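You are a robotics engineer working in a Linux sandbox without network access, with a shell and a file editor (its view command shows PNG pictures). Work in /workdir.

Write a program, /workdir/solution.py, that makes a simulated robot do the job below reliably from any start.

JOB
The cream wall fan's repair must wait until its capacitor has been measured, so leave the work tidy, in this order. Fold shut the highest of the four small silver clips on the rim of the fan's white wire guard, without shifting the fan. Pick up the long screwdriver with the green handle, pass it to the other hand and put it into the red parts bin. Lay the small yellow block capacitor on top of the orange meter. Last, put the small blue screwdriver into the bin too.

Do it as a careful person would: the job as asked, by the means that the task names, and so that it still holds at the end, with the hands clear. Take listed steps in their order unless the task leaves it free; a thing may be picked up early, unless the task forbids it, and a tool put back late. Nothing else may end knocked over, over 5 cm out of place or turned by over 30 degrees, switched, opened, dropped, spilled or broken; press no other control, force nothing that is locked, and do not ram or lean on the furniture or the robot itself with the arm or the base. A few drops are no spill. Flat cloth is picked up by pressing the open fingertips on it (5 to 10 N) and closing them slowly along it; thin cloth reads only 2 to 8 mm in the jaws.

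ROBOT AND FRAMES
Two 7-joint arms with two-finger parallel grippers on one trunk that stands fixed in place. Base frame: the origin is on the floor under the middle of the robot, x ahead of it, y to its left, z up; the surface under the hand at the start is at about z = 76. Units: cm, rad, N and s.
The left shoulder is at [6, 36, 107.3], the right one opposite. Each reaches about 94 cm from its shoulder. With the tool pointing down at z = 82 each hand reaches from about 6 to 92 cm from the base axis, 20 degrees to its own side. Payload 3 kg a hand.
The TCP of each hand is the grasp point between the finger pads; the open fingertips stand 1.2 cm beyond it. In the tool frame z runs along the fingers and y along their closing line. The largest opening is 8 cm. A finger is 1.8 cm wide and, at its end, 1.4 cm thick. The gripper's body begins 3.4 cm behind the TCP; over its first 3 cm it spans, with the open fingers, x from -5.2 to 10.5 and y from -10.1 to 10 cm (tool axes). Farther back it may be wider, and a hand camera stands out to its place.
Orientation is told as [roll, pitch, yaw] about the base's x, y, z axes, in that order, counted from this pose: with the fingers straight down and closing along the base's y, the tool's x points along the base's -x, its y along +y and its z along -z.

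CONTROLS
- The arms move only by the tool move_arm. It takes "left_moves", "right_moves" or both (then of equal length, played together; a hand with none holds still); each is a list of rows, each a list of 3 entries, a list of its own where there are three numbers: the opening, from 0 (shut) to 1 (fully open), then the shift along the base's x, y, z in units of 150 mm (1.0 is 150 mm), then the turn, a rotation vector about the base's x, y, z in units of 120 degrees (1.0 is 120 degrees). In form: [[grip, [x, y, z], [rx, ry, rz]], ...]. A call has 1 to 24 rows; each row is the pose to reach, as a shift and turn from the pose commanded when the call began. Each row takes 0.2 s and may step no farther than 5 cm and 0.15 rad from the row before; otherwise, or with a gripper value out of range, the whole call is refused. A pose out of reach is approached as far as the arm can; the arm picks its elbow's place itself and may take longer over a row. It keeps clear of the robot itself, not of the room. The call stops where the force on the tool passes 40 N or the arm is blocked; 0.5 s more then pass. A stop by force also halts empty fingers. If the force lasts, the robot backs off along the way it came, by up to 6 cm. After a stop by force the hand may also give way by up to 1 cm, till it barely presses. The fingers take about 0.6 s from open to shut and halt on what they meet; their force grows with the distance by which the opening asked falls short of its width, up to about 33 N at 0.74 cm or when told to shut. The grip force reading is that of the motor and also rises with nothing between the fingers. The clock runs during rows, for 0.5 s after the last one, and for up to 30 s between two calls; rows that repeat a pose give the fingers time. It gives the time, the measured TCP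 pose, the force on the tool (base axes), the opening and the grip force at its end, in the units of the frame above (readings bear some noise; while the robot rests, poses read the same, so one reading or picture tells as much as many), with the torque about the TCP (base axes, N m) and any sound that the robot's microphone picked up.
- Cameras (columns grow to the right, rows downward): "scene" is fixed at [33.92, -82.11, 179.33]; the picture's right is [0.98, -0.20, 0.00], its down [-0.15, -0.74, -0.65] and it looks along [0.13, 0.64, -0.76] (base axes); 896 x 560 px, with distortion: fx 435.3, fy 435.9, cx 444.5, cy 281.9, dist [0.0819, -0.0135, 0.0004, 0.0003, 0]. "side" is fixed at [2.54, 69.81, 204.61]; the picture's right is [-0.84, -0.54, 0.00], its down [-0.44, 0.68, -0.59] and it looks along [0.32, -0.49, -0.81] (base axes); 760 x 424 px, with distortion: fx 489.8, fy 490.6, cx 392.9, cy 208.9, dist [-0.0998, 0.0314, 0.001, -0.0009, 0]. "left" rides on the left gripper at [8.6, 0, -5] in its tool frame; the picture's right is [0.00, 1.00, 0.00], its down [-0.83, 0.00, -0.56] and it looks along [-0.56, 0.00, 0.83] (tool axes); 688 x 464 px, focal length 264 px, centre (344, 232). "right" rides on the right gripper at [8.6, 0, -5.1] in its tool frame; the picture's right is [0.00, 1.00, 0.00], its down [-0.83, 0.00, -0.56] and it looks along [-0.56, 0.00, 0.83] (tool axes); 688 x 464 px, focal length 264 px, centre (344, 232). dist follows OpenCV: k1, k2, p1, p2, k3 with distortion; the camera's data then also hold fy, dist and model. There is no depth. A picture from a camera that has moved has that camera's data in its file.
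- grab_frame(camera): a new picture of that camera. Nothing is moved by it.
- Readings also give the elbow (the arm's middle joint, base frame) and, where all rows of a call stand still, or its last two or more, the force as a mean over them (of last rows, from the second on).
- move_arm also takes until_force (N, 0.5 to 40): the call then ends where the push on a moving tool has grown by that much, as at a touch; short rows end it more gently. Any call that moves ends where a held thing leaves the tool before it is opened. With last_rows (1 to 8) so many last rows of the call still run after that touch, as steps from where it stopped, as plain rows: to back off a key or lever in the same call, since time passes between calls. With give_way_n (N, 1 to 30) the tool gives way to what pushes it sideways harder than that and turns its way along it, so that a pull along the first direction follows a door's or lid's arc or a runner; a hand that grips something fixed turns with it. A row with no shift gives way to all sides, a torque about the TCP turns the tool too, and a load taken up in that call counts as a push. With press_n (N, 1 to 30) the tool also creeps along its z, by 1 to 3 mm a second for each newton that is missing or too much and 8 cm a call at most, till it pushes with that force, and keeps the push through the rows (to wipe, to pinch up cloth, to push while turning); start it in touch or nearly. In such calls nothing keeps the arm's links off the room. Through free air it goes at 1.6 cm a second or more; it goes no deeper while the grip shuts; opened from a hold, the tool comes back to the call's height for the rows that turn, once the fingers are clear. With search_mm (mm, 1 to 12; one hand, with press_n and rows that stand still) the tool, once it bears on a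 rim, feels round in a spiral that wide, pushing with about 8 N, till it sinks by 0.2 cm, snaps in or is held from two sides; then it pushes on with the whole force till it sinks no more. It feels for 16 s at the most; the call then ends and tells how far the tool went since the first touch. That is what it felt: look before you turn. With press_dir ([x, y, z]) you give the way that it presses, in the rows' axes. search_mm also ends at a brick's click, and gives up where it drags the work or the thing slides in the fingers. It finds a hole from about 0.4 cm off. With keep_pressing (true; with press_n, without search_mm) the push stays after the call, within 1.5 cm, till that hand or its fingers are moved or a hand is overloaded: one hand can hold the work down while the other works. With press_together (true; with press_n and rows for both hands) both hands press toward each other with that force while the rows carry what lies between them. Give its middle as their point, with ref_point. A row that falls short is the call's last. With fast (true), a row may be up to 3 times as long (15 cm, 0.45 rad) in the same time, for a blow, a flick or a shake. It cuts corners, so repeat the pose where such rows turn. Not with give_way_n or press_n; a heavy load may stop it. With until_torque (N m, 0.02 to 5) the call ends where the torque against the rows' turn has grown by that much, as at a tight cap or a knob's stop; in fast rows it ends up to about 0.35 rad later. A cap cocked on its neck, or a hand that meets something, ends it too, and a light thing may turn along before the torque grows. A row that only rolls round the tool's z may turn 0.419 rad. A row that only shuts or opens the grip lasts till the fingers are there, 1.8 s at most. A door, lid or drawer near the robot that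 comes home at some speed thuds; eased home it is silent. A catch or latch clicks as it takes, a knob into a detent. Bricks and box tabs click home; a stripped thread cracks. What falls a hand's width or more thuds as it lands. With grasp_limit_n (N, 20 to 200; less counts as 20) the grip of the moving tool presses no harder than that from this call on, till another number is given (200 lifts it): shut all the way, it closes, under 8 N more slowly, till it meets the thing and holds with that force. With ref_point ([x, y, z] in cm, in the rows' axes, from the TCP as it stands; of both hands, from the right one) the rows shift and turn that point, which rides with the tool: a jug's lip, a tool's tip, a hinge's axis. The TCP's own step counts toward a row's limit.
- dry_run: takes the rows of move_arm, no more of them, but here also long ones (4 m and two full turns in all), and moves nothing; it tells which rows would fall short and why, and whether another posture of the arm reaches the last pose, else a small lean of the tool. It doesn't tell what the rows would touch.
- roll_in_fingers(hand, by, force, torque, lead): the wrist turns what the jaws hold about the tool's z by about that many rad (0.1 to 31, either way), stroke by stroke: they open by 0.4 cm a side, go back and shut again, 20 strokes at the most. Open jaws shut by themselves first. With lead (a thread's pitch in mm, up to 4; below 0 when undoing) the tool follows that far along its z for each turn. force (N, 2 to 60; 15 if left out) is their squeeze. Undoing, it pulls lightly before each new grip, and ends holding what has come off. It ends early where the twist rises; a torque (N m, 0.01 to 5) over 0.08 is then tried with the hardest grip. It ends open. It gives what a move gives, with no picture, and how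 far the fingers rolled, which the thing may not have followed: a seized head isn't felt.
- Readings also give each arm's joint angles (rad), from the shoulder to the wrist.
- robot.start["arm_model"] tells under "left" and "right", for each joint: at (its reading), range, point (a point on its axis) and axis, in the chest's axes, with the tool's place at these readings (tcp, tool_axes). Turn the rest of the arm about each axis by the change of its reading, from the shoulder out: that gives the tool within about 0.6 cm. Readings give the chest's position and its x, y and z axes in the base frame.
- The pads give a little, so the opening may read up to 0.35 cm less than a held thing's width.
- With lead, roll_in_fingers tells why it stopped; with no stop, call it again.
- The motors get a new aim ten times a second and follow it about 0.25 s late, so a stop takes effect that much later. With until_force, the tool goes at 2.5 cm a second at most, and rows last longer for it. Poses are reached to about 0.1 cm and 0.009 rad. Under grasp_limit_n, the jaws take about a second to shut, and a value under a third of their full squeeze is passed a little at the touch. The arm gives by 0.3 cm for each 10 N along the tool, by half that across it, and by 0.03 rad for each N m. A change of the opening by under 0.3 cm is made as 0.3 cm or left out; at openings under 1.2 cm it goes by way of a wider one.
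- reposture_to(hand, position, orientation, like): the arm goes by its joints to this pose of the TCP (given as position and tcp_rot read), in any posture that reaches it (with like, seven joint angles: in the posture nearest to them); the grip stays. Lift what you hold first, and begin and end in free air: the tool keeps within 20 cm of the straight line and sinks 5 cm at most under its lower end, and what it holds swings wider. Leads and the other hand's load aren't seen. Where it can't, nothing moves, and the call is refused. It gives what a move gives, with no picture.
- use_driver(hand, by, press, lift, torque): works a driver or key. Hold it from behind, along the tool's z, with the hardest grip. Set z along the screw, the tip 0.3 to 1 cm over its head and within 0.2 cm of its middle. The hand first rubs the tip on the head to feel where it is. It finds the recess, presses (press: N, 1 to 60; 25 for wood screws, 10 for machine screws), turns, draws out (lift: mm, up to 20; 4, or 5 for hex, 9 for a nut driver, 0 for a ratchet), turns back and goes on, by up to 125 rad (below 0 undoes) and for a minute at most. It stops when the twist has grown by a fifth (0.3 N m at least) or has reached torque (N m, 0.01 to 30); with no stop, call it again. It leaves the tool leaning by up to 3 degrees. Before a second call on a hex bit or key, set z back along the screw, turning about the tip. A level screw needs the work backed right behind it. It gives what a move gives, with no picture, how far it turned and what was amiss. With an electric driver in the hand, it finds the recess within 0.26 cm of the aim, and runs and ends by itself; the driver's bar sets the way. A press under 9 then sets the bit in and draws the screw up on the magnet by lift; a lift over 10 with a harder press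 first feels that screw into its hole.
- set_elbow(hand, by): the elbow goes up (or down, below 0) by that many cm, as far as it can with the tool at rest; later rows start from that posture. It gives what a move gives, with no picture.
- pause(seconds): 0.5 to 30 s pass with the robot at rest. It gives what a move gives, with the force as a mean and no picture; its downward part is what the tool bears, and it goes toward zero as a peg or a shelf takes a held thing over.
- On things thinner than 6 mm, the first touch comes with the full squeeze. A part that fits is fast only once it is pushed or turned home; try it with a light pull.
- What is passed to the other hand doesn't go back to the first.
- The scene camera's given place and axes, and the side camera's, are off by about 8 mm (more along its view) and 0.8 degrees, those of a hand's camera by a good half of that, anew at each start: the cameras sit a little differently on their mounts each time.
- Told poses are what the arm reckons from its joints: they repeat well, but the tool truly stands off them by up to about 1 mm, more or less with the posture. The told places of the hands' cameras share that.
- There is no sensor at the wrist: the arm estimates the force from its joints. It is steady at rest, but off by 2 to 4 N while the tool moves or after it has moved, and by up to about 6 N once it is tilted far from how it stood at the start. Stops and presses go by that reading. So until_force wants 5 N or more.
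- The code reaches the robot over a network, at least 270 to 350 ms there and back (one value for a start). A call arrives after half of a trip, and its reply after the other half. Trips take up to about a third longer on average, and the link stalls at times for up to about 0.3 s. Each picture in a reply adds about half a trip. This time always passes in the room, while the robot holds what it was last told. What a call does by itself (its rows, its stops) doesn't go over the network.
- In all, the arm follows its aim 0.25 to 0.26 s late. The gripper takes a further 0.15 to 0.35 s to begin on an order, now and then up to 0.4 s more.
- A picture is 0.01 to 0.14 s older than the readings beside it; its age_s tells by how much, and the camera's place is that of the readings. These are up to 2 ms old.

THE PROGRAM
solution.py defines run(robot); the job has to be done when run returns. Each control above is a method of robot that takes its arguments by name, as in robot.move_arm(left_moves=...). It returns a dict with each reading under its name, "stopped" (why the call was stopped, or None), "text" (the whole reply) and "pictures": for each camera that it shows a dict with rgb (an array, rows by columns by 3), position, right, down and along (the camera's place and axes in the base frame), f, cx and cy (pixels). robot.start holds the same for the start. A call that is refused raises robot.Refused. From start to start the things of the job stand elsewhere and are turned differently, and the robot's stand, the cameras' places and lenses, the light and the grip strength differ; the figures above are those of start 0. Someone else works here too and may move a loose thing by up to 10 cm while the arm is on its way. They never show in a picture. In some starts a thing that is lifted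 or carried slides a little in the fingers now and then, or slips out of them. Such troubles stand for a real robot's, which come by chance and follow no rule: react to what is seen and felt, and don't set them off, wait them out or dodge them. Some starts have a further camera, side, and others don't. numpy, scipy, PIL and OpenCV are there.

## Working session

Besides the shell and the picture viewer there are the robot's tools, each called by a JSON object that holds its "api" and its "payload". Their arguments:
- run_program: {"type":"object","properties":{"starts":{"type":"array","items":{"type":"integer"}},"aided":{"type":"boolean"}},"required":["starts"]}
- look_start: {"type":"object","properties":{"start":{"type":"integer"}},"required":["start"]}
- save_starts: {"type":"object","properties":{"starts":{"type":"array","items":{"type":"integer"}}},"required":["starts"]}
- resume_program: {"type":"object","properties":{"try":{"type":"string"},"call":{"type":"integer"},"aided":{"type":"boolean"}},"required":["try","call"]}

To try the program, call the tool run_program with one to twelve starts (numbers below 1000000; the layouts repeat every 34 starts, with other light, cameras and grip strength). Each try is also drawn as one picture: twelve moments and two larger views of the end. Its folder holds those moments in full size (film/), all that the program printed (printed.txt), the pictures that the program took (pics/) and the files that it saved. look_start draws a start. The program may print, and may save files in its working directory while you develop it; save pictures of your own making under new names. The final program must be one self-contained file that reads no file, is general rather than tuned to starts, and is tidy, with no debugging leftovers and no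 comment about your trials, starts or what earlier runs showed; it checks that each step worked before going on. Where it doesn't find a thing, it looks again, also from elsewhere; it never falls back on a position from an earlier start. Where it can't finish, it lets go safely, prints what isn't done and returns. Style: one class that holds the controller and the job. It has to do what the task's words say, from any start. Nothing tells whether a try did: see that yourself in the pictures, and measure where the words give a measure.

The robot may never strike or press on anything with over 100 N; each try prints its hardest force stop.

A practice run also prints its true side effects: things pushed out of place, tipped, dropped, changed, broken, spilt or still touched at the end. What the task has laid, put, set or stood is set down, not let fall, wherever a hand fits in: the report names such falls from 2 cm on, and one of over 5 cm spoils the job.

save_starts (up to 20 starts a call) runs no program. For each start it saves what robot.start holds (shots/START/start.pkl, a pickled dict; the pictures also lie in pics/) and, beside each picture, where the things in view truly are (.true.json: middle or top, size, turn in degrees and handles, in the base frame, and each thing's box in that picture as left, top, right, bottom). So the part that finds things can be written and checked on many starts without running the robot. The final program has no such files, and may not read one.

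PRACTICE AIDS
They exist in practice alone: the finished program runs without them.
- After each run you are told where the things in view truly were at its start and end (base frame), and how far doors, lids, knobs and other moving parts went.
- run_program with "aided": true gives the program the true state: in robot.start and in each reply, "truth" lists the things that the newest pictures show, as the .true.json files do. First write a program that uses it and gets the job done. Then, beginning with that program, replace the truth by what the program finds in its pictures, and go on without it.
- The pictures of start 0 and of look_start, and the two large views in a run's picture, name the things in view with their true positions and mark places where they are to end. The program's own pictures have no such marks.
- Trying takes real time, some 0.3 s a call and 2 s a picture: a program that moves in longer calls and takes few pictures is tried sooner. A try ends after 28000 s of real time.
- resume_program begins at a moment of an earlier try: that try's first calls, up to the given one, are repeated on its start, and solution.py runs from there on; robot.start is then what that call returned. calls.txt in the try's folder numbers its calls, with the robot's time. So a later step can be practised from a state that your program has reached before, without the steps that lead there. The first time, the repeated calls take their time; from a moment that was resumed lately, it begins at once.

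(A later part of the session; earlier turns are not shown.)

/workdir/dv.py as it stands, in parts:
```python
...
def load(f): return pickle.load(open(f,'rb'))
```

{"api": "run_program", "payload": {"starts": [1,2,5,11,13,17,23,26], "aided": true}}

```text
start 1: the program ran to its end; ended at 406 s after 160 calls; force stops 0; side effects: odds bin was pushed out of place; green screwdriver was dropped, not set down; green screwdriver was let fall 20 cm into its place; picture: runs/036_start1/film.png
truly, at the start (base frame, cm): upper loop-side guard clip middle [83.3, 37.7, 106.0], turned to 80.0 degrees (shut 0.0, open 80.0); green screwdriver middle [88.2, -15.2, 77.4], turned 11.0 degrees; odds bin middle [43.9, -10.3, 82.2], turned -17.0 degrees; old capacitor middle [50.3, 12.4, 76.9], turned -33.0 degrees; capacitor meter middle [40.2, 25.3, 78.3], turned -52.0 degrees; small blue screwdriver middle [34.2, -39.7, 76.8], turned -24.0 degrees
truly, at the end (base frame, cm): green screwdriver middle [57.5, -10.9, 77.2], turned -115.0 degrees; odds bin middle [46.0, -2.8, 82.2], turned -11.0 degrees; old capacitor middle [50.3, 12.4, 76.9], turned -33.0 degrees; capacitor meter middle [40.2, 25.3, 78.3], turned -52.0 degrees; small blue screwdriver middle [34.2, -39.7, 76.8], turned -24.0 degrees
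truly, parts that move: upper loop-side guard clip turns from 0 (shut) to 80 (open) degrees: 80 at the start, 80 to 80 on the way, 80 at the end; pliers handle turns from 0 (shut) to 32 (open) degrees: 0.2 at the start, 0.2 to 0.4 on the way, 0.4 at the end; meter test key slides from 0 (shut) to 2 (open) mm: -0 at the start, -0 to -0 on the way, -0 at the end; fan head turns from 0 (shut) to 35 (open) degrees: 0.1 at the start, 0.1 to 0.1 on the way, 0.1 at the end; fan rotor turns from 0 (shut) to 360 (open) degrees: -0 at the start, -0 to -0 on the way, -0 at the end; fan tilt joint turns from 0 (shut) to 25 (open) degrees: -0 at the start, -0 to -0 on the way, -0 at the end; meter needle turns from 0 (shut) to 90 (open) degrees: 0 at the start, 0 to 0 on the way, 0 at the end; fan speed knob turns from 0 (shut) to 135 (open) degrees: 0 at the start, 0 to 0 on the way, 0 at the end
inject at [ 9.8 -0.1 26.6] heading 46
Trying to pass the green screwdriver over and put it in the bin: the green left the left hand.
Trying to pass the green screwdriver over and put it in the bin: the green had to be moved into the open first.
Trying to pass the green screwdriver over and put it in the bin: the green is not between the fingers.
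Trying to pass the green screwdriver over and put it in the bin: the green is not between the fingers.
Trying to pass the green screwdriver over and put it in the bin: the green is not between the fingers.
Trying to pass the green screwdriver over and put it in the bin: the green is not between the fingers.
Trying to pass the green screwdriver over and put it in the bin: the green is not between the fingers.
Not done: pass the green screwdriver over and put it in the bin; lay the capacitor on the meter; put the blue screwdriver in the bin.

start 2: the program ran to its end; ended at 766 s after 274 calls; force stops 0; side effects: green screwdriver on the floor; picture: runs/036_start2/film.png
truly, at the start (base frame, cm): upper loop-side guard clip middle [83.3, 37.6, 106.0], turned to 80.0 degrees (shut 0.0, open 80.0); green screwdriver middle [88.2, -15.3, 77.4], turned 11.0 degrees; odds bin middle [38.6, -18.1, 82.2], turned -74.0 degrees; old capacitor middle [47.5, -2.6, 76.9], turned -177.0 degrees; capacitor meter middle [33.2, 33.6, 78.3], turned 14.0 degrees; small blue screwdriver middle [46.8, -38.2, 76.8], turned 105.0 degrees
truly, at the end (base frame, cm): upper loop-side guard clip middle [83.3, 37.6, 106.0], turned to 80.0 degrees (shut 0.0, open 80.0); green screwdriver middle [7.6, 29.5, 1.2], turned 172.0 degrees; odds bin middle [38.6, -18.1, 82.2], turned -74.0 degrees; old capacitor middle [47.5, -2.6, 76.9], turned -177.0 degrees; capacitor meter middle [33.2, 33.6, 78.3], turned 14.0 degrees; small blue screwdriver middle [46.8, -38.2, 76.8], turned 105.0 degrees
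truly, parts that move: upper loop-side guard clip turns from 0 (shut) to 80 (open) degrees: 80 at the start, 80 to 80 on the way, 80 at the end; pliers handle turns from 0 (shut) to 32 (open) degrees: 0.2 at the start, 0.2 to 0.2 on the way, 0.2 at the end; meter test key slides from 0 (shut) to 2 (open) mm: -0 at the start, -0 to -0 on the way, -0 at the end; meter needle turns from 0 (shut) to 90 (open) degrees: 0 at the start, 0 to 0 on the way, 0 at the end; fan head turns from 0 (shut) to 35 (open) degrees: 0.1 at the start, 0.1 to 0.1 on the way, 0.1 at the end; fan rotor turns from 0 (shut) to 360 (open) degrees: -0 at the start, -0 to -0 on the way, -0 at the end; fan tilt joint turns from 0 (shut) to 25 (open) degrees: -0 at the start, -0 to -0 on the way, -0 at the end; fan speed knob turns from 0 (shut) to 135 (open) degrees: 0 at the start, 0 to 0 on the way, 0 at the end
Trying to pass the green screwdriver over and put it in the bin: the green left the right hand.
Trying to pass the green screwdriver over and put it in the bin: the green was not found.
Trying to pass the green screwdriver over and put it in the bin: the green was not found.
Trying to pass the green screwdriver over and put it in the bin: the green was not found.
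Trying to pass the green screwdriver over and put it in the bin: the green was not found.
Trying to pass the green screwdriver over and put it in the bin: the green was not found.
Not done: pass the green screwdriver over and put it in the bin; lay the capacitor on the meter; put the blue screwdriver in the bin.

start 5: the program ran to its end; ended at 648 s after 238 calls; force stops 0; side effects: none; picture: runs/036_start5/film.png
truly, at the start (base frame, cm): upper loop-side guard clip middle [88.3, 32.6, 106.0], turned to 80.0 degrees (shut 0.0, open 80.0); green screwdriver middle [93.2, -20.3, 77.4], turned 11.0 degrees; odds bin middle [43.0, -17.9, 82.2], turned 27.0 degrees; old capacitor middle [53.6, 3.6, 76.9], turned 40.0 degrees; capacitor meter middle [44.7, 21.6, 78.3], turned 156.0 degrees; small blue screwdriver middle [36.6, -39.5, 76.8], turned -90.0 degrees
truly, at the end (base frame, cm): upper loop-side guard clip middle [88.3, 32.6, 106.0], turned to 80.0 degrees (shut 0.0, open 80.0); green screwdriver middle [43.2, -18.3, 77.6], turned 117.0 degrees; odds bin middle [42.7, -17.8, 82.2], turned 27.0 degrees; old capacitor middle [53.6, 3.6, 76.9], turned 40.0 degrees; capacitor meter middle [44.7, 21.6, 78.3], turned 156.0 degrees; small blue screwdriver middle [42.1, -21.0, 78.3], turned 29.0 degrees
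truly, parts that move: upper loop-side guard clip turns from 0 (shut) to 80 (open) degrees: 80 at the start, 80 to 80 on the way, 80 at the end; meter test key slides from 0 (shut) to 2 (open) mm: -0 at the start, -0 to -0 on the way, -0 at the end; fan head turns from 0 (shut) to 35 (open) degrees: 0.1 at the start, 0.1 to 0.1 on the way, 0.1 at the end; meter needle turns from 0 (shut) to 90 (open) degrees: 0 at the start, 0 to 0 on the way, 0 at the end; fan speed knob turns from 0 (shut) to 135 (open) degrees: 0 at the start, 0 to 0 on the way, 0 at the end; pliers handle turns from 0 (shut) to 32 (open) degrees: 0.2 at the start, 0.2 to 0.4 on the way, 0.4 at the end; fan rotor turns from 0 (shut) to 360 (open) degrees: -0 at the start, -0 to -0 on the way, -0 at the end; fan tilt joint turns from 0 (shut) to 25 (open) degrees: -0 at the start, -0 to -0 on the way, -0 at the end
inject at [ 9.5 -4.2 25.6] heading 126
Trying to pass the green screwdriver over and put it in the bin: the green left the left hand.
Trying to pass the green screwdriver over and put it in the bin: the green had to be moved into the open first.
inject at [ 6.7 -0.8 22.2] heading 110
Trying to pass the green screwdriver over and put it in the bin: the green left the left hand.
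inject at [ 6.9 -4.2 19.1] heading 116
Trying to pass the green screwdriver over and put it in the bin: the green left the left hand.
Trying to pass the green screwdriver over and put it in the bin: the green had to be moved into the open first.
Trying to pass the green screwdriver over and put it in the bin: the green had to be moved into the open first.
Trying to pass the green screwdriver over and put it in the bin: the green had to be moved into the open first.
All done.

start 11: the program ran to its end; ended at 270 s after 98 calls; force stops 0; side effects: green screwdriver was dropped, not set down; green screwdriver was let fall 18 cm into its place; picture: runs/036_start11/film.png
truly, at the start (base frame, cm): upper loop-side guard clip middle [78.3, 32.6, 106.0], turned to 80.0 degrees (shut 0.0, open 80.0); green screwdriver middle [83.2, -20.3, 77.4], turned 11.0 degrees; odds bin middle [34.2, -2.3, 82.2], turned 107.0 degrees; old capacitor middle [26.3, 14.0, 76.9], turned 152.0 degrees; capacitor meter middle [40.9, 29.1, 78.3], turned 161.0 degrees; small blue screwdriver middle [44.5, -34.9, 76.8], turned 54.0 degrees
truly, at the end (base frame, cm): upper loop-side guard clip middle [78.3, 32.6, 106.0], turned to 80.0 degrees (shut 0.0, open 80.0); green screwdriver middle [45.5, -3.9, 82.4], turned 18.0 degrees; odds bin middle [34.1, -1.6, 82.2], turned 109.0 degrees; old capacitor middle [26.3, 14.0, 76.9], turned 152.0 degrees; capacitor meter middle [40.9, 29.1, 78.3], turned 161.0 degrees; small blue screwdriver middle [35.1, -2.8, 77.2], turned 93.0 degrees
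truly, parts that move: upper loop-side guard clip turns from 0 (shut) to 80 (open) degrees: 80 at the start, 80 to 80 on the way, 80 at the end; fan head turns from 0 (shut) to 35 (open) degrees: 0.1 at the start, 0.1 to 0.1 on the way, 0.1 at the end; pliers handle turns from 0 (shut) to 32 (open) degrees: 0.2 at the start, 0.2 to 0.2 on the way, 0.2 at the end; meter needle turns from 0 (shut) to 90 (open) degrees: 0 at the start, 0 to 0 on the way, 0 at the end; meter test key slides from 0 (shut) to 2 (open) mm: -0 at the start, -0 to -0 on the way, -0 at the end; fan rotor turns from 0 (shut) to 360 (open) degrees: -0 at the start, -0 to -0 on the way, -0 at the end; fan tilt joint turns from 0 (shut) to 25 (open) degrees: -0 at the start, -0 to -0 on the way, -0 at the end; fan speed knob turns from 0 (shut) to 135 (open) degrees: 0 at the start, 0 to 0 on the way, 0 at the end
inject at [-7.8 -3.2 21.5] heading 176
Trying to pass the green screwdriver over and put it in the bin: the green left the left hand.
All done.

start 13: the program ran to its end; ended at 299 s after 115 calls; force stops 0; side effects: green screwdriver was dropped, not set down; green screwdriver was let fall 30 cm into its place; picture: runs/036_start13/film.png
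truly, at the start (base frame, cm): upper loop-side guard clip middle [88.3, 32.7, 106.0], turned to 80.0 degrees (shut 0.0, open 80.0); green screwdriver middle [93.2, -20.2, 77.4], turned 11.0 degrees; odds bin middle [45.3, -13.3, 82.2], turned -157.0 degrees; old capacitor middle [39.2, 23.9, 76.9], turned -17.0 degrees; capacitor meter middle [45.5, 37.7, 78.3], turned 44.0 degrees; small blue screwdriver middle [36.0, -39.8, 76.8], turned -88.0 degrees; meter test key middle [50.5, 32.5, 79.8], slid to -0.0 (shut 0.0, open 0.2)
truly, at the end (base frame, cm): green screwdriver middle [46.7, -12.1, 77.6], turned -64.0 degrees; odds bin middle [45.3, -13.3, 82.2], turned -158.0 degrees; old capacitor middle [39.2, 23.9, 76.9], turned -17.0 degrees; capacitor meter middle [45.5, 37.7, 78.3], turned 44.0 degrees; small blue screwdriver middle [43.3, -11.6, 78.2], turned 19.0 degrees
truly, parts that move: upper loop-side guard clip turns from 0 (shut) to 80 (open) degrees: 80 at the start, 80 to 80 on the way, 80 at the end; meter test key slides from 0 (shut) to 2 (open) mm: -0 at the start, -0 to -0 on the way, -0 at the end; fan head turns from 0 (shut) to 35 (open) degrees: 0.1 at the start, 0.1 to 0.1 on the way, 0.1 at the end; meter needle turns from 0 (shut) to 90 (open) degrees: 0 at the start, 0 to 0 on the way, 0 at the end; pliers handle turns from 0 (shut) to 32 (open) degrees: 0.2 at the start, 0.2 to 0.2 on the way, 0.2 at the end; fan tilt joint turns from 0 (shut) to 25 (open) degrees: -0 at the start, -0 to -0 on the way, -0 at the end; fan rotor turns from 0 (shut) to 360 (open) degrees: -0 at the start, -0 to -0 on the way, -0 at the end
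inject at [ -3.3 -13.8  21.3] heading 116
Trying to pass the green screwdriver over and put it in the bin: the green left the left hand.
inject at [ -2.  -10.2  32.7] heading -89
Trying to pass the green screwdriver over and put it in the bin: the green left the left hand.
All done.

start 17: the program ran to its end; ended at 271 s after 98 calls; force stops 0; side effects: green screwdriver was dropped, not set down; green screwdriver was let fall 20 cm into its place; picture: runs/036_start17/film.png
truly, at the start (base frame, cm): upper loop-side guard clip middle [78.3, 27.7, 106.0], turned to 80.0 degrees (shut 0.0, open 80.0); green screwdriver middle [83.2, -25.2, 77.4], turned 11.0 degrees; odds bin middle [33.3, -16.2, 82.2], turned -154.0 degrees; old capacitor middle [27.9, 7.4, 76.9], turned 159.0 degrees; capacitor meter middle [42.0, 27.5, 78.3], turned 178.0 degrees; small blue screwdriver middle [44.3, -39.4, 76.8], turned 42.0 degrees; meter test key middle [42.2, 34.7, 79.8], slid to -0.0 (shut 0.0, open 0.2)
truly, at the end (base frame, cm): upper loop-side guard clip middle [78.3, 27.7, 106.0], turned to 80.0 degrees (shut 0.0, open 80.0); green screwdriver middle [33.1, -15.0, 77.6], turned 109.0 degrees; odds bin middle [33.3, -16.2, 82.2], turned -154.0 degrees; old capacitor middle [27.9, 7.4, 76.9], turned 159.0 degrees; capacitor meter middle [42.0, 27.5, 78.3], turned 178.0 degrees; small blue screwdriver middle [30.3, -14.5, 77.7], turned 14.0 degrees
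truly, parts that move: upper loop-side guard clip turns from 0 (shut) to 80 (open) degrees: 80 at the start, 80 to 80 on the way, 80 at the end; meter test key slides from 0 (shut) to 2 (open) mm: -0 at the start, -0 to -0 on the way, -0 at the end; fan head turns from 0 (shut) to 35 (open) degrees: 0.1 at the start, 0.1 to 0.1 on the way, 0.1 at the end; pliers handle turns from 0 (shut) to 32 (open) degrees: 0.2 at the start, 0.2 to 0.2 on the way, 0.2 at the end; fan rotor turns from 0 (shut) to 360 (open) degrees: -0 at the start, -0 to -0 on the way, -0 at the end; fan tilt joint turns from 0 (shut) to 25 (open) degrees: -0 at the start, -0 to -0 on the way, -0 at the end; meter needle turns from 0 (shut) to 90 (open) degrees: 0 at the start, 0 to 0 on the way, 0 at the end; fan speed knob turns from 0 (shut) to 135 (open) degrees: 0 at the start, 0 to 0 on the way, 0 at the end
inject at [-4.   4.6 19.7] heading -77
Trying to pass the green screwdriver over and put it in the bin: the green left the left hand.
All done.

start 23: the program ran to its end; ended at 662 s after 265 calls; force stops 0; side effects: none; picture: runs/036_start23/film.png
truly, at the start (base frame, cm): upper loop-side guard clip middle [83.3, 32.6, 106.0], turned to 80.0 degrees (shut 0.0, open 80.0); green screwdriver middle [88.2, -20.3, 77.4], turned 11.0 degrees; odds bin middle [40.1, -7.9, 82.2], turned -159.0 degrees; old capacitor middle [30.3, 24.3, 76.9], turned 110.0 degrees; capacitor meter middle [41.7, 31.9, 78.3], turned 21.0 degrees; small blue screwdriver middle [48.1, -31.8, 76.8], turned -83.0 degrees
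truly, at the end (base frame, cm): upper loop-side guard clip middle [83.3, 32.6, 106.0], turned to 80.0 degrees (shut 0.0, open 80.0); green screwdriver middle [40.1, -7.4, 77.6], turned -68.0 degrees; odds bin middle [40.1, -7.9, 82.2], turned -159.0 degrees; old capacitor middle [33.8, 31.5, 76.9], turned -166.0 degrees; capacitor meter middle [41.7, 31.9, 78.3], turned 21.0 degrees; small blue screwdriver middle [37.2, -6.1, 78.3], turned 17.0 degrees
truly, parts that move: upper loop-side guard clip turns from 0 (shut) to 80 (open) degrees: 80 at the start, 80 to 80 on the way, 80 at the end; meter needle turns from 0 (shut) to 90 (open) degrees: 0 at the start, 0 to 0 on the way, 0 at the end; pliers handle turns from 0 (shut) to 32 (open) degrees: 0.2 at the start, 0.2 to 0.3 on the way, 0.3 at the end; meter test key slides from 0 (shut) to 2 (open) mm: -0 at the start, -0 to -0 on the way, -0 at the end; fan head turns from 0 (shut) to 35 (open) degrees: 0.1 at the start, 0.1 to 0.1 on the way, 0.1 at the end; fan rotor turns from 0 (shut) to 360 (open) degrees: -0 at the start, -0 to -0 on the way, -0 at the end; fan tilt joint turns from 0 (shut) to 25 (open) degrees: -0 at the start, -0 to -0 on the way, -0 at the end; fan speed knob turns from 0 (shut) to 135 (open) degrees: 0 at the start, 0 to 0 on the way, 0 at the end
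Trying to pass the green screwdriver over and put it in the bin: the green left the right hand.
inject at [-5.9 12.9 23.5] heading -175
Trying to pass the green screwdriver over and put it in the bin: the green left the left hand.
Trying to pass the green screwdriver over and put it in the bin: the green had to be moved into the open first.
inject at [ -1.8 -10.4  22.9] heading 152
Trying to pass the green screwdriver over and put it in the bin: the green left the left hand.
Trying to pass the green screwdriver over and put it in the bin: the green had to be moved into the open first.
Trying to pass the green screwdriver over and put it in the bin: the green is not between the fingers.
inject at [ -2.1 -11.2  23. ] heading 116
Trying to pass the green screwdriver over and put it in the bin: the green left the left hand.
Trying to pass the green screwdriver over and put it in the bin: the green had to be moved into the open first.
Trying to pass the green screwdriver over and put it in the bin: the green left the left hand.
All done.

start 26: the program ran to its end; ended at 267 s after 98 calls; force stops 0; side effects: green screwdriver was dropped, not set down; green screwdriver was let fall 23 cm into its place; picture: runs/036_start26/film.png
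truly, at the start (base frame, cm): upper loop-side guard clip middle [78.3, 32.6, 106.0], turned to 80.0 degrees (shut 0.0, open 80.0); green screwdriver middle [83.2, -20.3, 77.4], turned 11.0 degrees; odds bin middle [36.1, -12.4, 82.2], turned -78.0 degrees; old capacitor middle [48.9, 16.2, 76.9], turned 96.0 degrees; capacitor meter middle [35.6, 20.3, 78.3], turned 42.0 degrees; small blue screwdriver middle [41.4, -38.7, 76.8], turned -8.0 degrees; brown switch wire middle [92.0, -5.6, 91.4]; black wire loop middle [93.4, -9.4, 90.3]
truly, at the end (base frame, cm): upper loop-side guard clip middle [78.3, 32.6, 106.0], turned to 80.0 degrees (shut 0.0, open 80.0); green screwdriver middle [36.8, -16.3, 77.4], turned -170.0 degrees; odds bin middle [35.9, -12.5, 82.2], turned -78.0 degrees; old capacitor middle [48.9, 16.2, 76.9], turned 96.0 degrees; capacitor meter middle [35.6, 20.3, 78.3], turned 42.0 degrees; small blue screwdriver middle [33.0, -14.0, 77.5], turned 98.0 degrees
truly, parts that move: upper loop-side guard clip turns from 0 (shut) to 80 (open) degrees: 80 at the start, 80 to 80 on the way, 80 at the end; fan head turns from 0 (shut) to 35 (open) degrees: 0.1 at the start, 0.1 to 0.1 on the way, 0.1 at the end; pliers handle turns from 0 (shut) to 32 (open) degrees: 0.2 at the start, 0.2 to 0.2 on the way, 0.2 at the end; meter test key slides from 0 (shut) to 2 (open) mm: -0 at the start, -0 to -0 on the way, -0 at the end; fan rotor turns from 0 (shut) to 360 (open) degrees: -0 at the start, -0 to -0 on the way, -0 at the end; fan tilt joint turns from 0 (shut) to 25 (open) degrees: -0 at the start, -0 to -0 on the way, -0 at the end; meter needle turns from 0 (shut) to 90 (open) degrees: 0 at the start, 0 to 0 on the way, 0 at the end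; fan speed knob turns from 0 (shut) to 135 (open) degrees: 0 at the start, 0 to 0 on the way, 0 at the end
inject at [-3.3  8.7 22.4] heading -18
Trying to pass the green screwdriver over and put it in the bin: the green left the left hand.
All done.
```

```bash
cd /workdir && grep -B9 -A1 "the green left" runs/036_start2/log.txt | cut -c1-150; echo; sed -n '/inject/,$p' runs/036_start1/log.txt | grep -E "LOC|STILL|nudge|take|set_aside" | cut -c1-140 | head -24; python3 - <<'E'
import cv2,numpy as np,glob,pickle
def v(run,k):
    d=pickle.load(open(f'runs/{run}/v{k:03d}.pkl','rb')); return cv2.imdecode(d['png'],1)
import re
def after(run,pat,n=0):
    t=open(f'runs/{run}/log.txt').read(); t=t[t.index(pat):]; return int(re.findall(r'\[pic (\d+)',t)[n])
a=v('036_start1',after('036_start1','inject')); b=v('036_start11',after('036_start11','inject')); 
cv2.imwrite('v/a.png',np.hstack([a,b]))
E
```

```text
  [pic 19 right hand_over.check_load.check_load]
LOAD True [ 0.3 -0.  -0.2] -2 [-0.1  0.  -0.1]
  135 hand_over.travel.shift.glide r [82.5, -16.4, 93.0] F[1, -2, -2] w2.34 q[0.1, 0.7, 0.2, 1.6, -0.4, 0.3, -2.8] 
  140 hand_over.travel.carry r [36.4, 10.4, 93.0] F[3, -3, 0] w2.34 q[2.0, 0.4, -1.2, 2.5, -0.9, -0.2, -1.2] 
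REFUSED reposture_to right it found no way there; nothing moved [36.307938470478845, 10.433955259314928, 93.00000000000003]
  140 hand_over.travel.carry.swing r [36.4, 10.4, 93.0] F[3, -3, 0] w2.34 q[2.0, 0.4, -1.2, 2.5, -0.9, -0.2, -1.2] 
  142 hand_over.travel.carry.swing.swing r [34.6, 9.5, 88.9] F[2, -2, 0] w2.34 q[1.4, 0.3, -0.6, 2.4, -1.3, -0.0, -1.0] 
  144 hand_over.travel.carry.swing.swing r [36.3, 10.4, 93.0] F[1, -2, -1] w2.34 q[0.9, 0.2, 0.0, 2.3, -1.7, 0.1, -0.7] 
  146 hand_over.travel.glide r [36.3, 10.4, 90.5] F[2, -1, 2] w0.0 q[0.9, 0.2, 0.0, 2.3, -1.8, 0.1, -0.5] stopped in row 1 (right hand): the held thin
PRINT Trying to pass the green screwdriver over and put it in the bin: the green left the right hand.
  149 find.look_at.park.travel.swing.swing r [33.2, -33.8, 107.2] F[2, -2, 2] w0.0 q[0.7, -1.0, -0.2, 2.9, -0.9, 1.4, -0.4]  heard: thud

LOC green [52.5, -21.6, 76.0, 245.0] err [0.0, -0.01, 0.0, 0.02] [(1.05, 52, -22, 245), (1.05, 53, -22, 245), (1.05, 52, -22, 245)]
  206 pick.nudge.park.travel.swing r [30.0, -78.0, 124.0] F[3, -1, -1] w7.96 q[-1.1, -0.2, 0.0, 1.9, -0.0, 1.5, -1.1] 
  209 pick.nudge.travel.swing.swing l [73.9, 37.5, 112.9] F[-1, 0, 0] w0.0 q[-0.0, 0.4, 0.0, 1.4, -0.0, 1.4, -1.0] 
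  213 pick.nudge.travel.swing.swing l [48.1, -31.1, 91.6] F[-1, 0, -1] w0.0 q[1.0, 1.0, 0.0, 0.9, -0.0, 1.3, -1.0] 
  214 pick.nudge.grip l [48.1, -31.1, 91.6] F[0, 0, -1] w0.0 q[1.0, 1.0, 0.0, 0.9, -0.0, 1.3, -1.0] 
  220 pick.nudge.glide l [48.0, -31.1, 79.6] F[1, 0, 1] w0.0 q[1.0, 1.2, 0.0, 0.8, -0.0, 1.1, -1.0] 
  221 pick.nudge.glide l [48.1, -31.2, 77.6] F[-2, 0, -1] w0.0 q[1.0, 1.3, 0.0, 0.8, -0.0, 1.1, -1.0] 
  227 pick.nudge.shift.glide l [52.0, -22.8, 77.6] F[-1, -2, 0] w0.0 q[0.9, 1.0, 0.0, 1.3, -0.0, 0.9, -1.1] 
  229 pick.nudge.shift.glide l [53.1, -20.2, 77.6] F[-1, 0, 1] w0.0 q[0.9, 1.0, 0.0, 1.3, -0.0, 0.8, -1.1] 
  231 pick.nudge.shift.glide l [52.7, -21.4, 91.6] F[0, -2, -1] w0.0 q[0.8, 0.8, 0.1, 1.3, -0.0, 1.0, -1.1] 
LOC green [57.5, -11.0, 76.0, 245.5] err [-0.02, -0.13, 0.0, 0.52] [(1.01, 57, -11, 246), (1.01, 57, -11, 245), (0.79, 62, -2, 426)]
  248 pick.take.park.travel.swing r [29.9, -78.0, 124.0] F[-1, -1, -1] w7.96 q[-1.1, -0.2, 0.0, 1.9, 0.0, 1.5, -1.1] 
  250 pick.take.travel.swing.swing l [45.3, 37.0, 107.9] F[0, 0, -1] w0.0 q[-0.2, -0.5, -0.0, 2.6, 0.4, 1.1, 0.1] 
  253 pick.take.travel.swing.swing l [60.7, -4.0, 91.9] F[0, 1, 0] w0.0 q[0.5, 0.6, 0.0, 1.7, 0.8, 1.0, 1.1] 
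  [pic 24 left pick.take]
LOC green [57.5, -11.0, 76.0, 245.2] err [-0.02, -0.08, 0.0, 0.23] [(1.03, 57, -11, 245), (0.77, 62, -2, 425)]
  256 pick.take.grip l [60.7, -3.9, 91.9] F[0, 1, 0] w5.53 q[0.5, 0.6, 0.0, 1.7, 0.8, 1.0, 1.1] 
  259 pick.take.glide l [60.8, -3.9, 86.7] F[2, 0, 2] w5.53 q[0.5, 0.7, 0.0, 1.7, 0.9, 1.0, 1.1] stopped in row 4 (left hand): the force on 
  260 pick.take.glide l [60.8, -3.8, 86.7] F[0, 0, 2] w5.53 q[0.5, 0.7, 0.0, 1.7, 0.9, 1.0, 1.1] stopped in row 3 (left hand): the force on 
  261 pick.take.shift.glide l [60.7, -3.8, 87.0] F[0, 0, -1] w5.53 q[0.5, 0.7, 0.0, 1.7, 0.9, 1.0, 1.0] 
  [pic 25 left pick.take.still_there]
STILL green score 0.22 apart 3.02 err [-0.02, -0.08, 8.76, 0.23]
  263 pick.take.glide l [60.8, -3.9, 92.0] F[1, 0, -1] w5.53 q[0.5, 0.6, 0.0, 1.7, 0.8, 1.0, 1.1] 
LOC green [57.5, -11.0, 76.0, 245.3] err [-0.0, -0.13, 0.0, 0.28] [(1.05, 57, -11, 245), (0.81, 62, -2, 425)]
```

View /workdir/v/a.png

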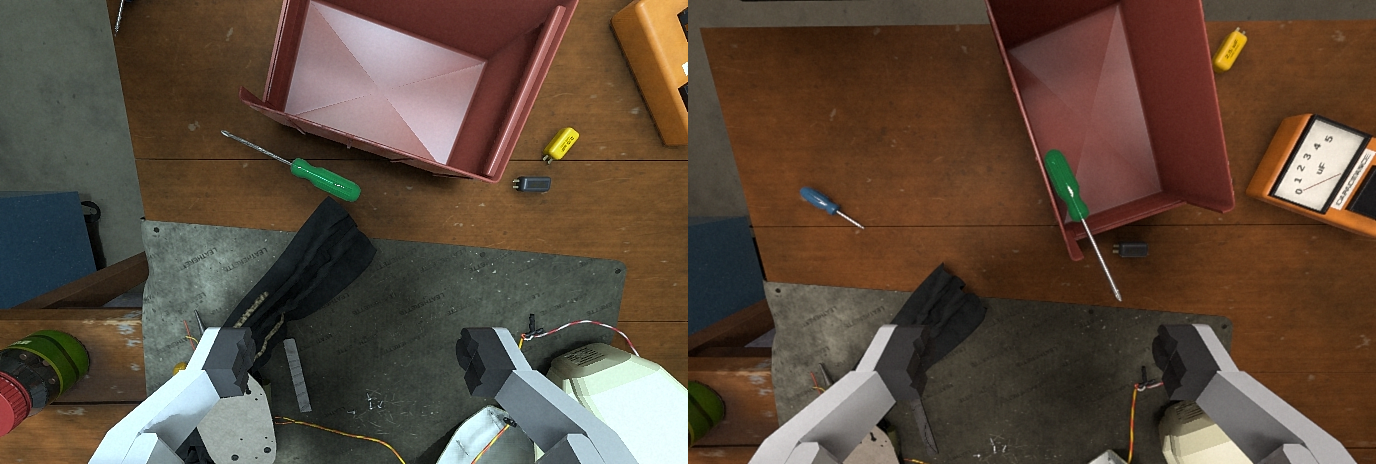

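```bash
cd /workdir && ls && cat mk.sh && cp final_v1.py solution.py && wc -l solution.py src/*.py
```

```text
__pycache__
cal0.pkl
carve.npz
col.py
dv.py
e1.py
e2.py
e30.py
e31.py
e32.py
e33.py
e34.py
ed.py
fake.py
fan0.pkl
fan1.pkl
fanfit.py
fanview.py
final_v1.py
fk.sh
lg.sh
lib0.py
mi.sh
mk.sh
mont.py
o1.txt
o2.txt
offl.py
pics
runs
sfm.py
shots
sm.sh
solution.py
src
src_v1
src_v2
src_v3
src_v4
start0
summ.py
t1.py
t10.py
t11.py
t12.py
t13.py
t14.py
t15.py
t16.py
t17.py
t18.py
t19.py
t2.py
t20.py
t21.py
t22.py
t23.py
t24.py
t25.py
t26.py
t27.py
t28.py
t29.py
t3.py
t30.py
t31.py
t32.py
t33.py
t34.py
t35.py
t36.py
t37.py
t38.py
t39.py
t4.py
t5.py
t6.py
t7.py
t8.py
t9.py
tr.py
v
vl.py
vo.py
#!/bin/bash
# usage: mk.sh parts...
cd /workdir; rm -f solution.py; for p in "$@"; do cat src/$p.py >> solution.py; done; python3 -m py_compile solution.py && wc -l solution.py
  1191 solution.py
    98 src/cam.py
    77 src/dev.py
    18 src/exp.py
   248 src/geom.py
   114 src/head.py
    35 src/inj.py
    18 src/inj2.py
   141 src/motion.py
   412 src/steps.py
   178 src/vis.py
     7 src/vis0.py
  2537 total
```

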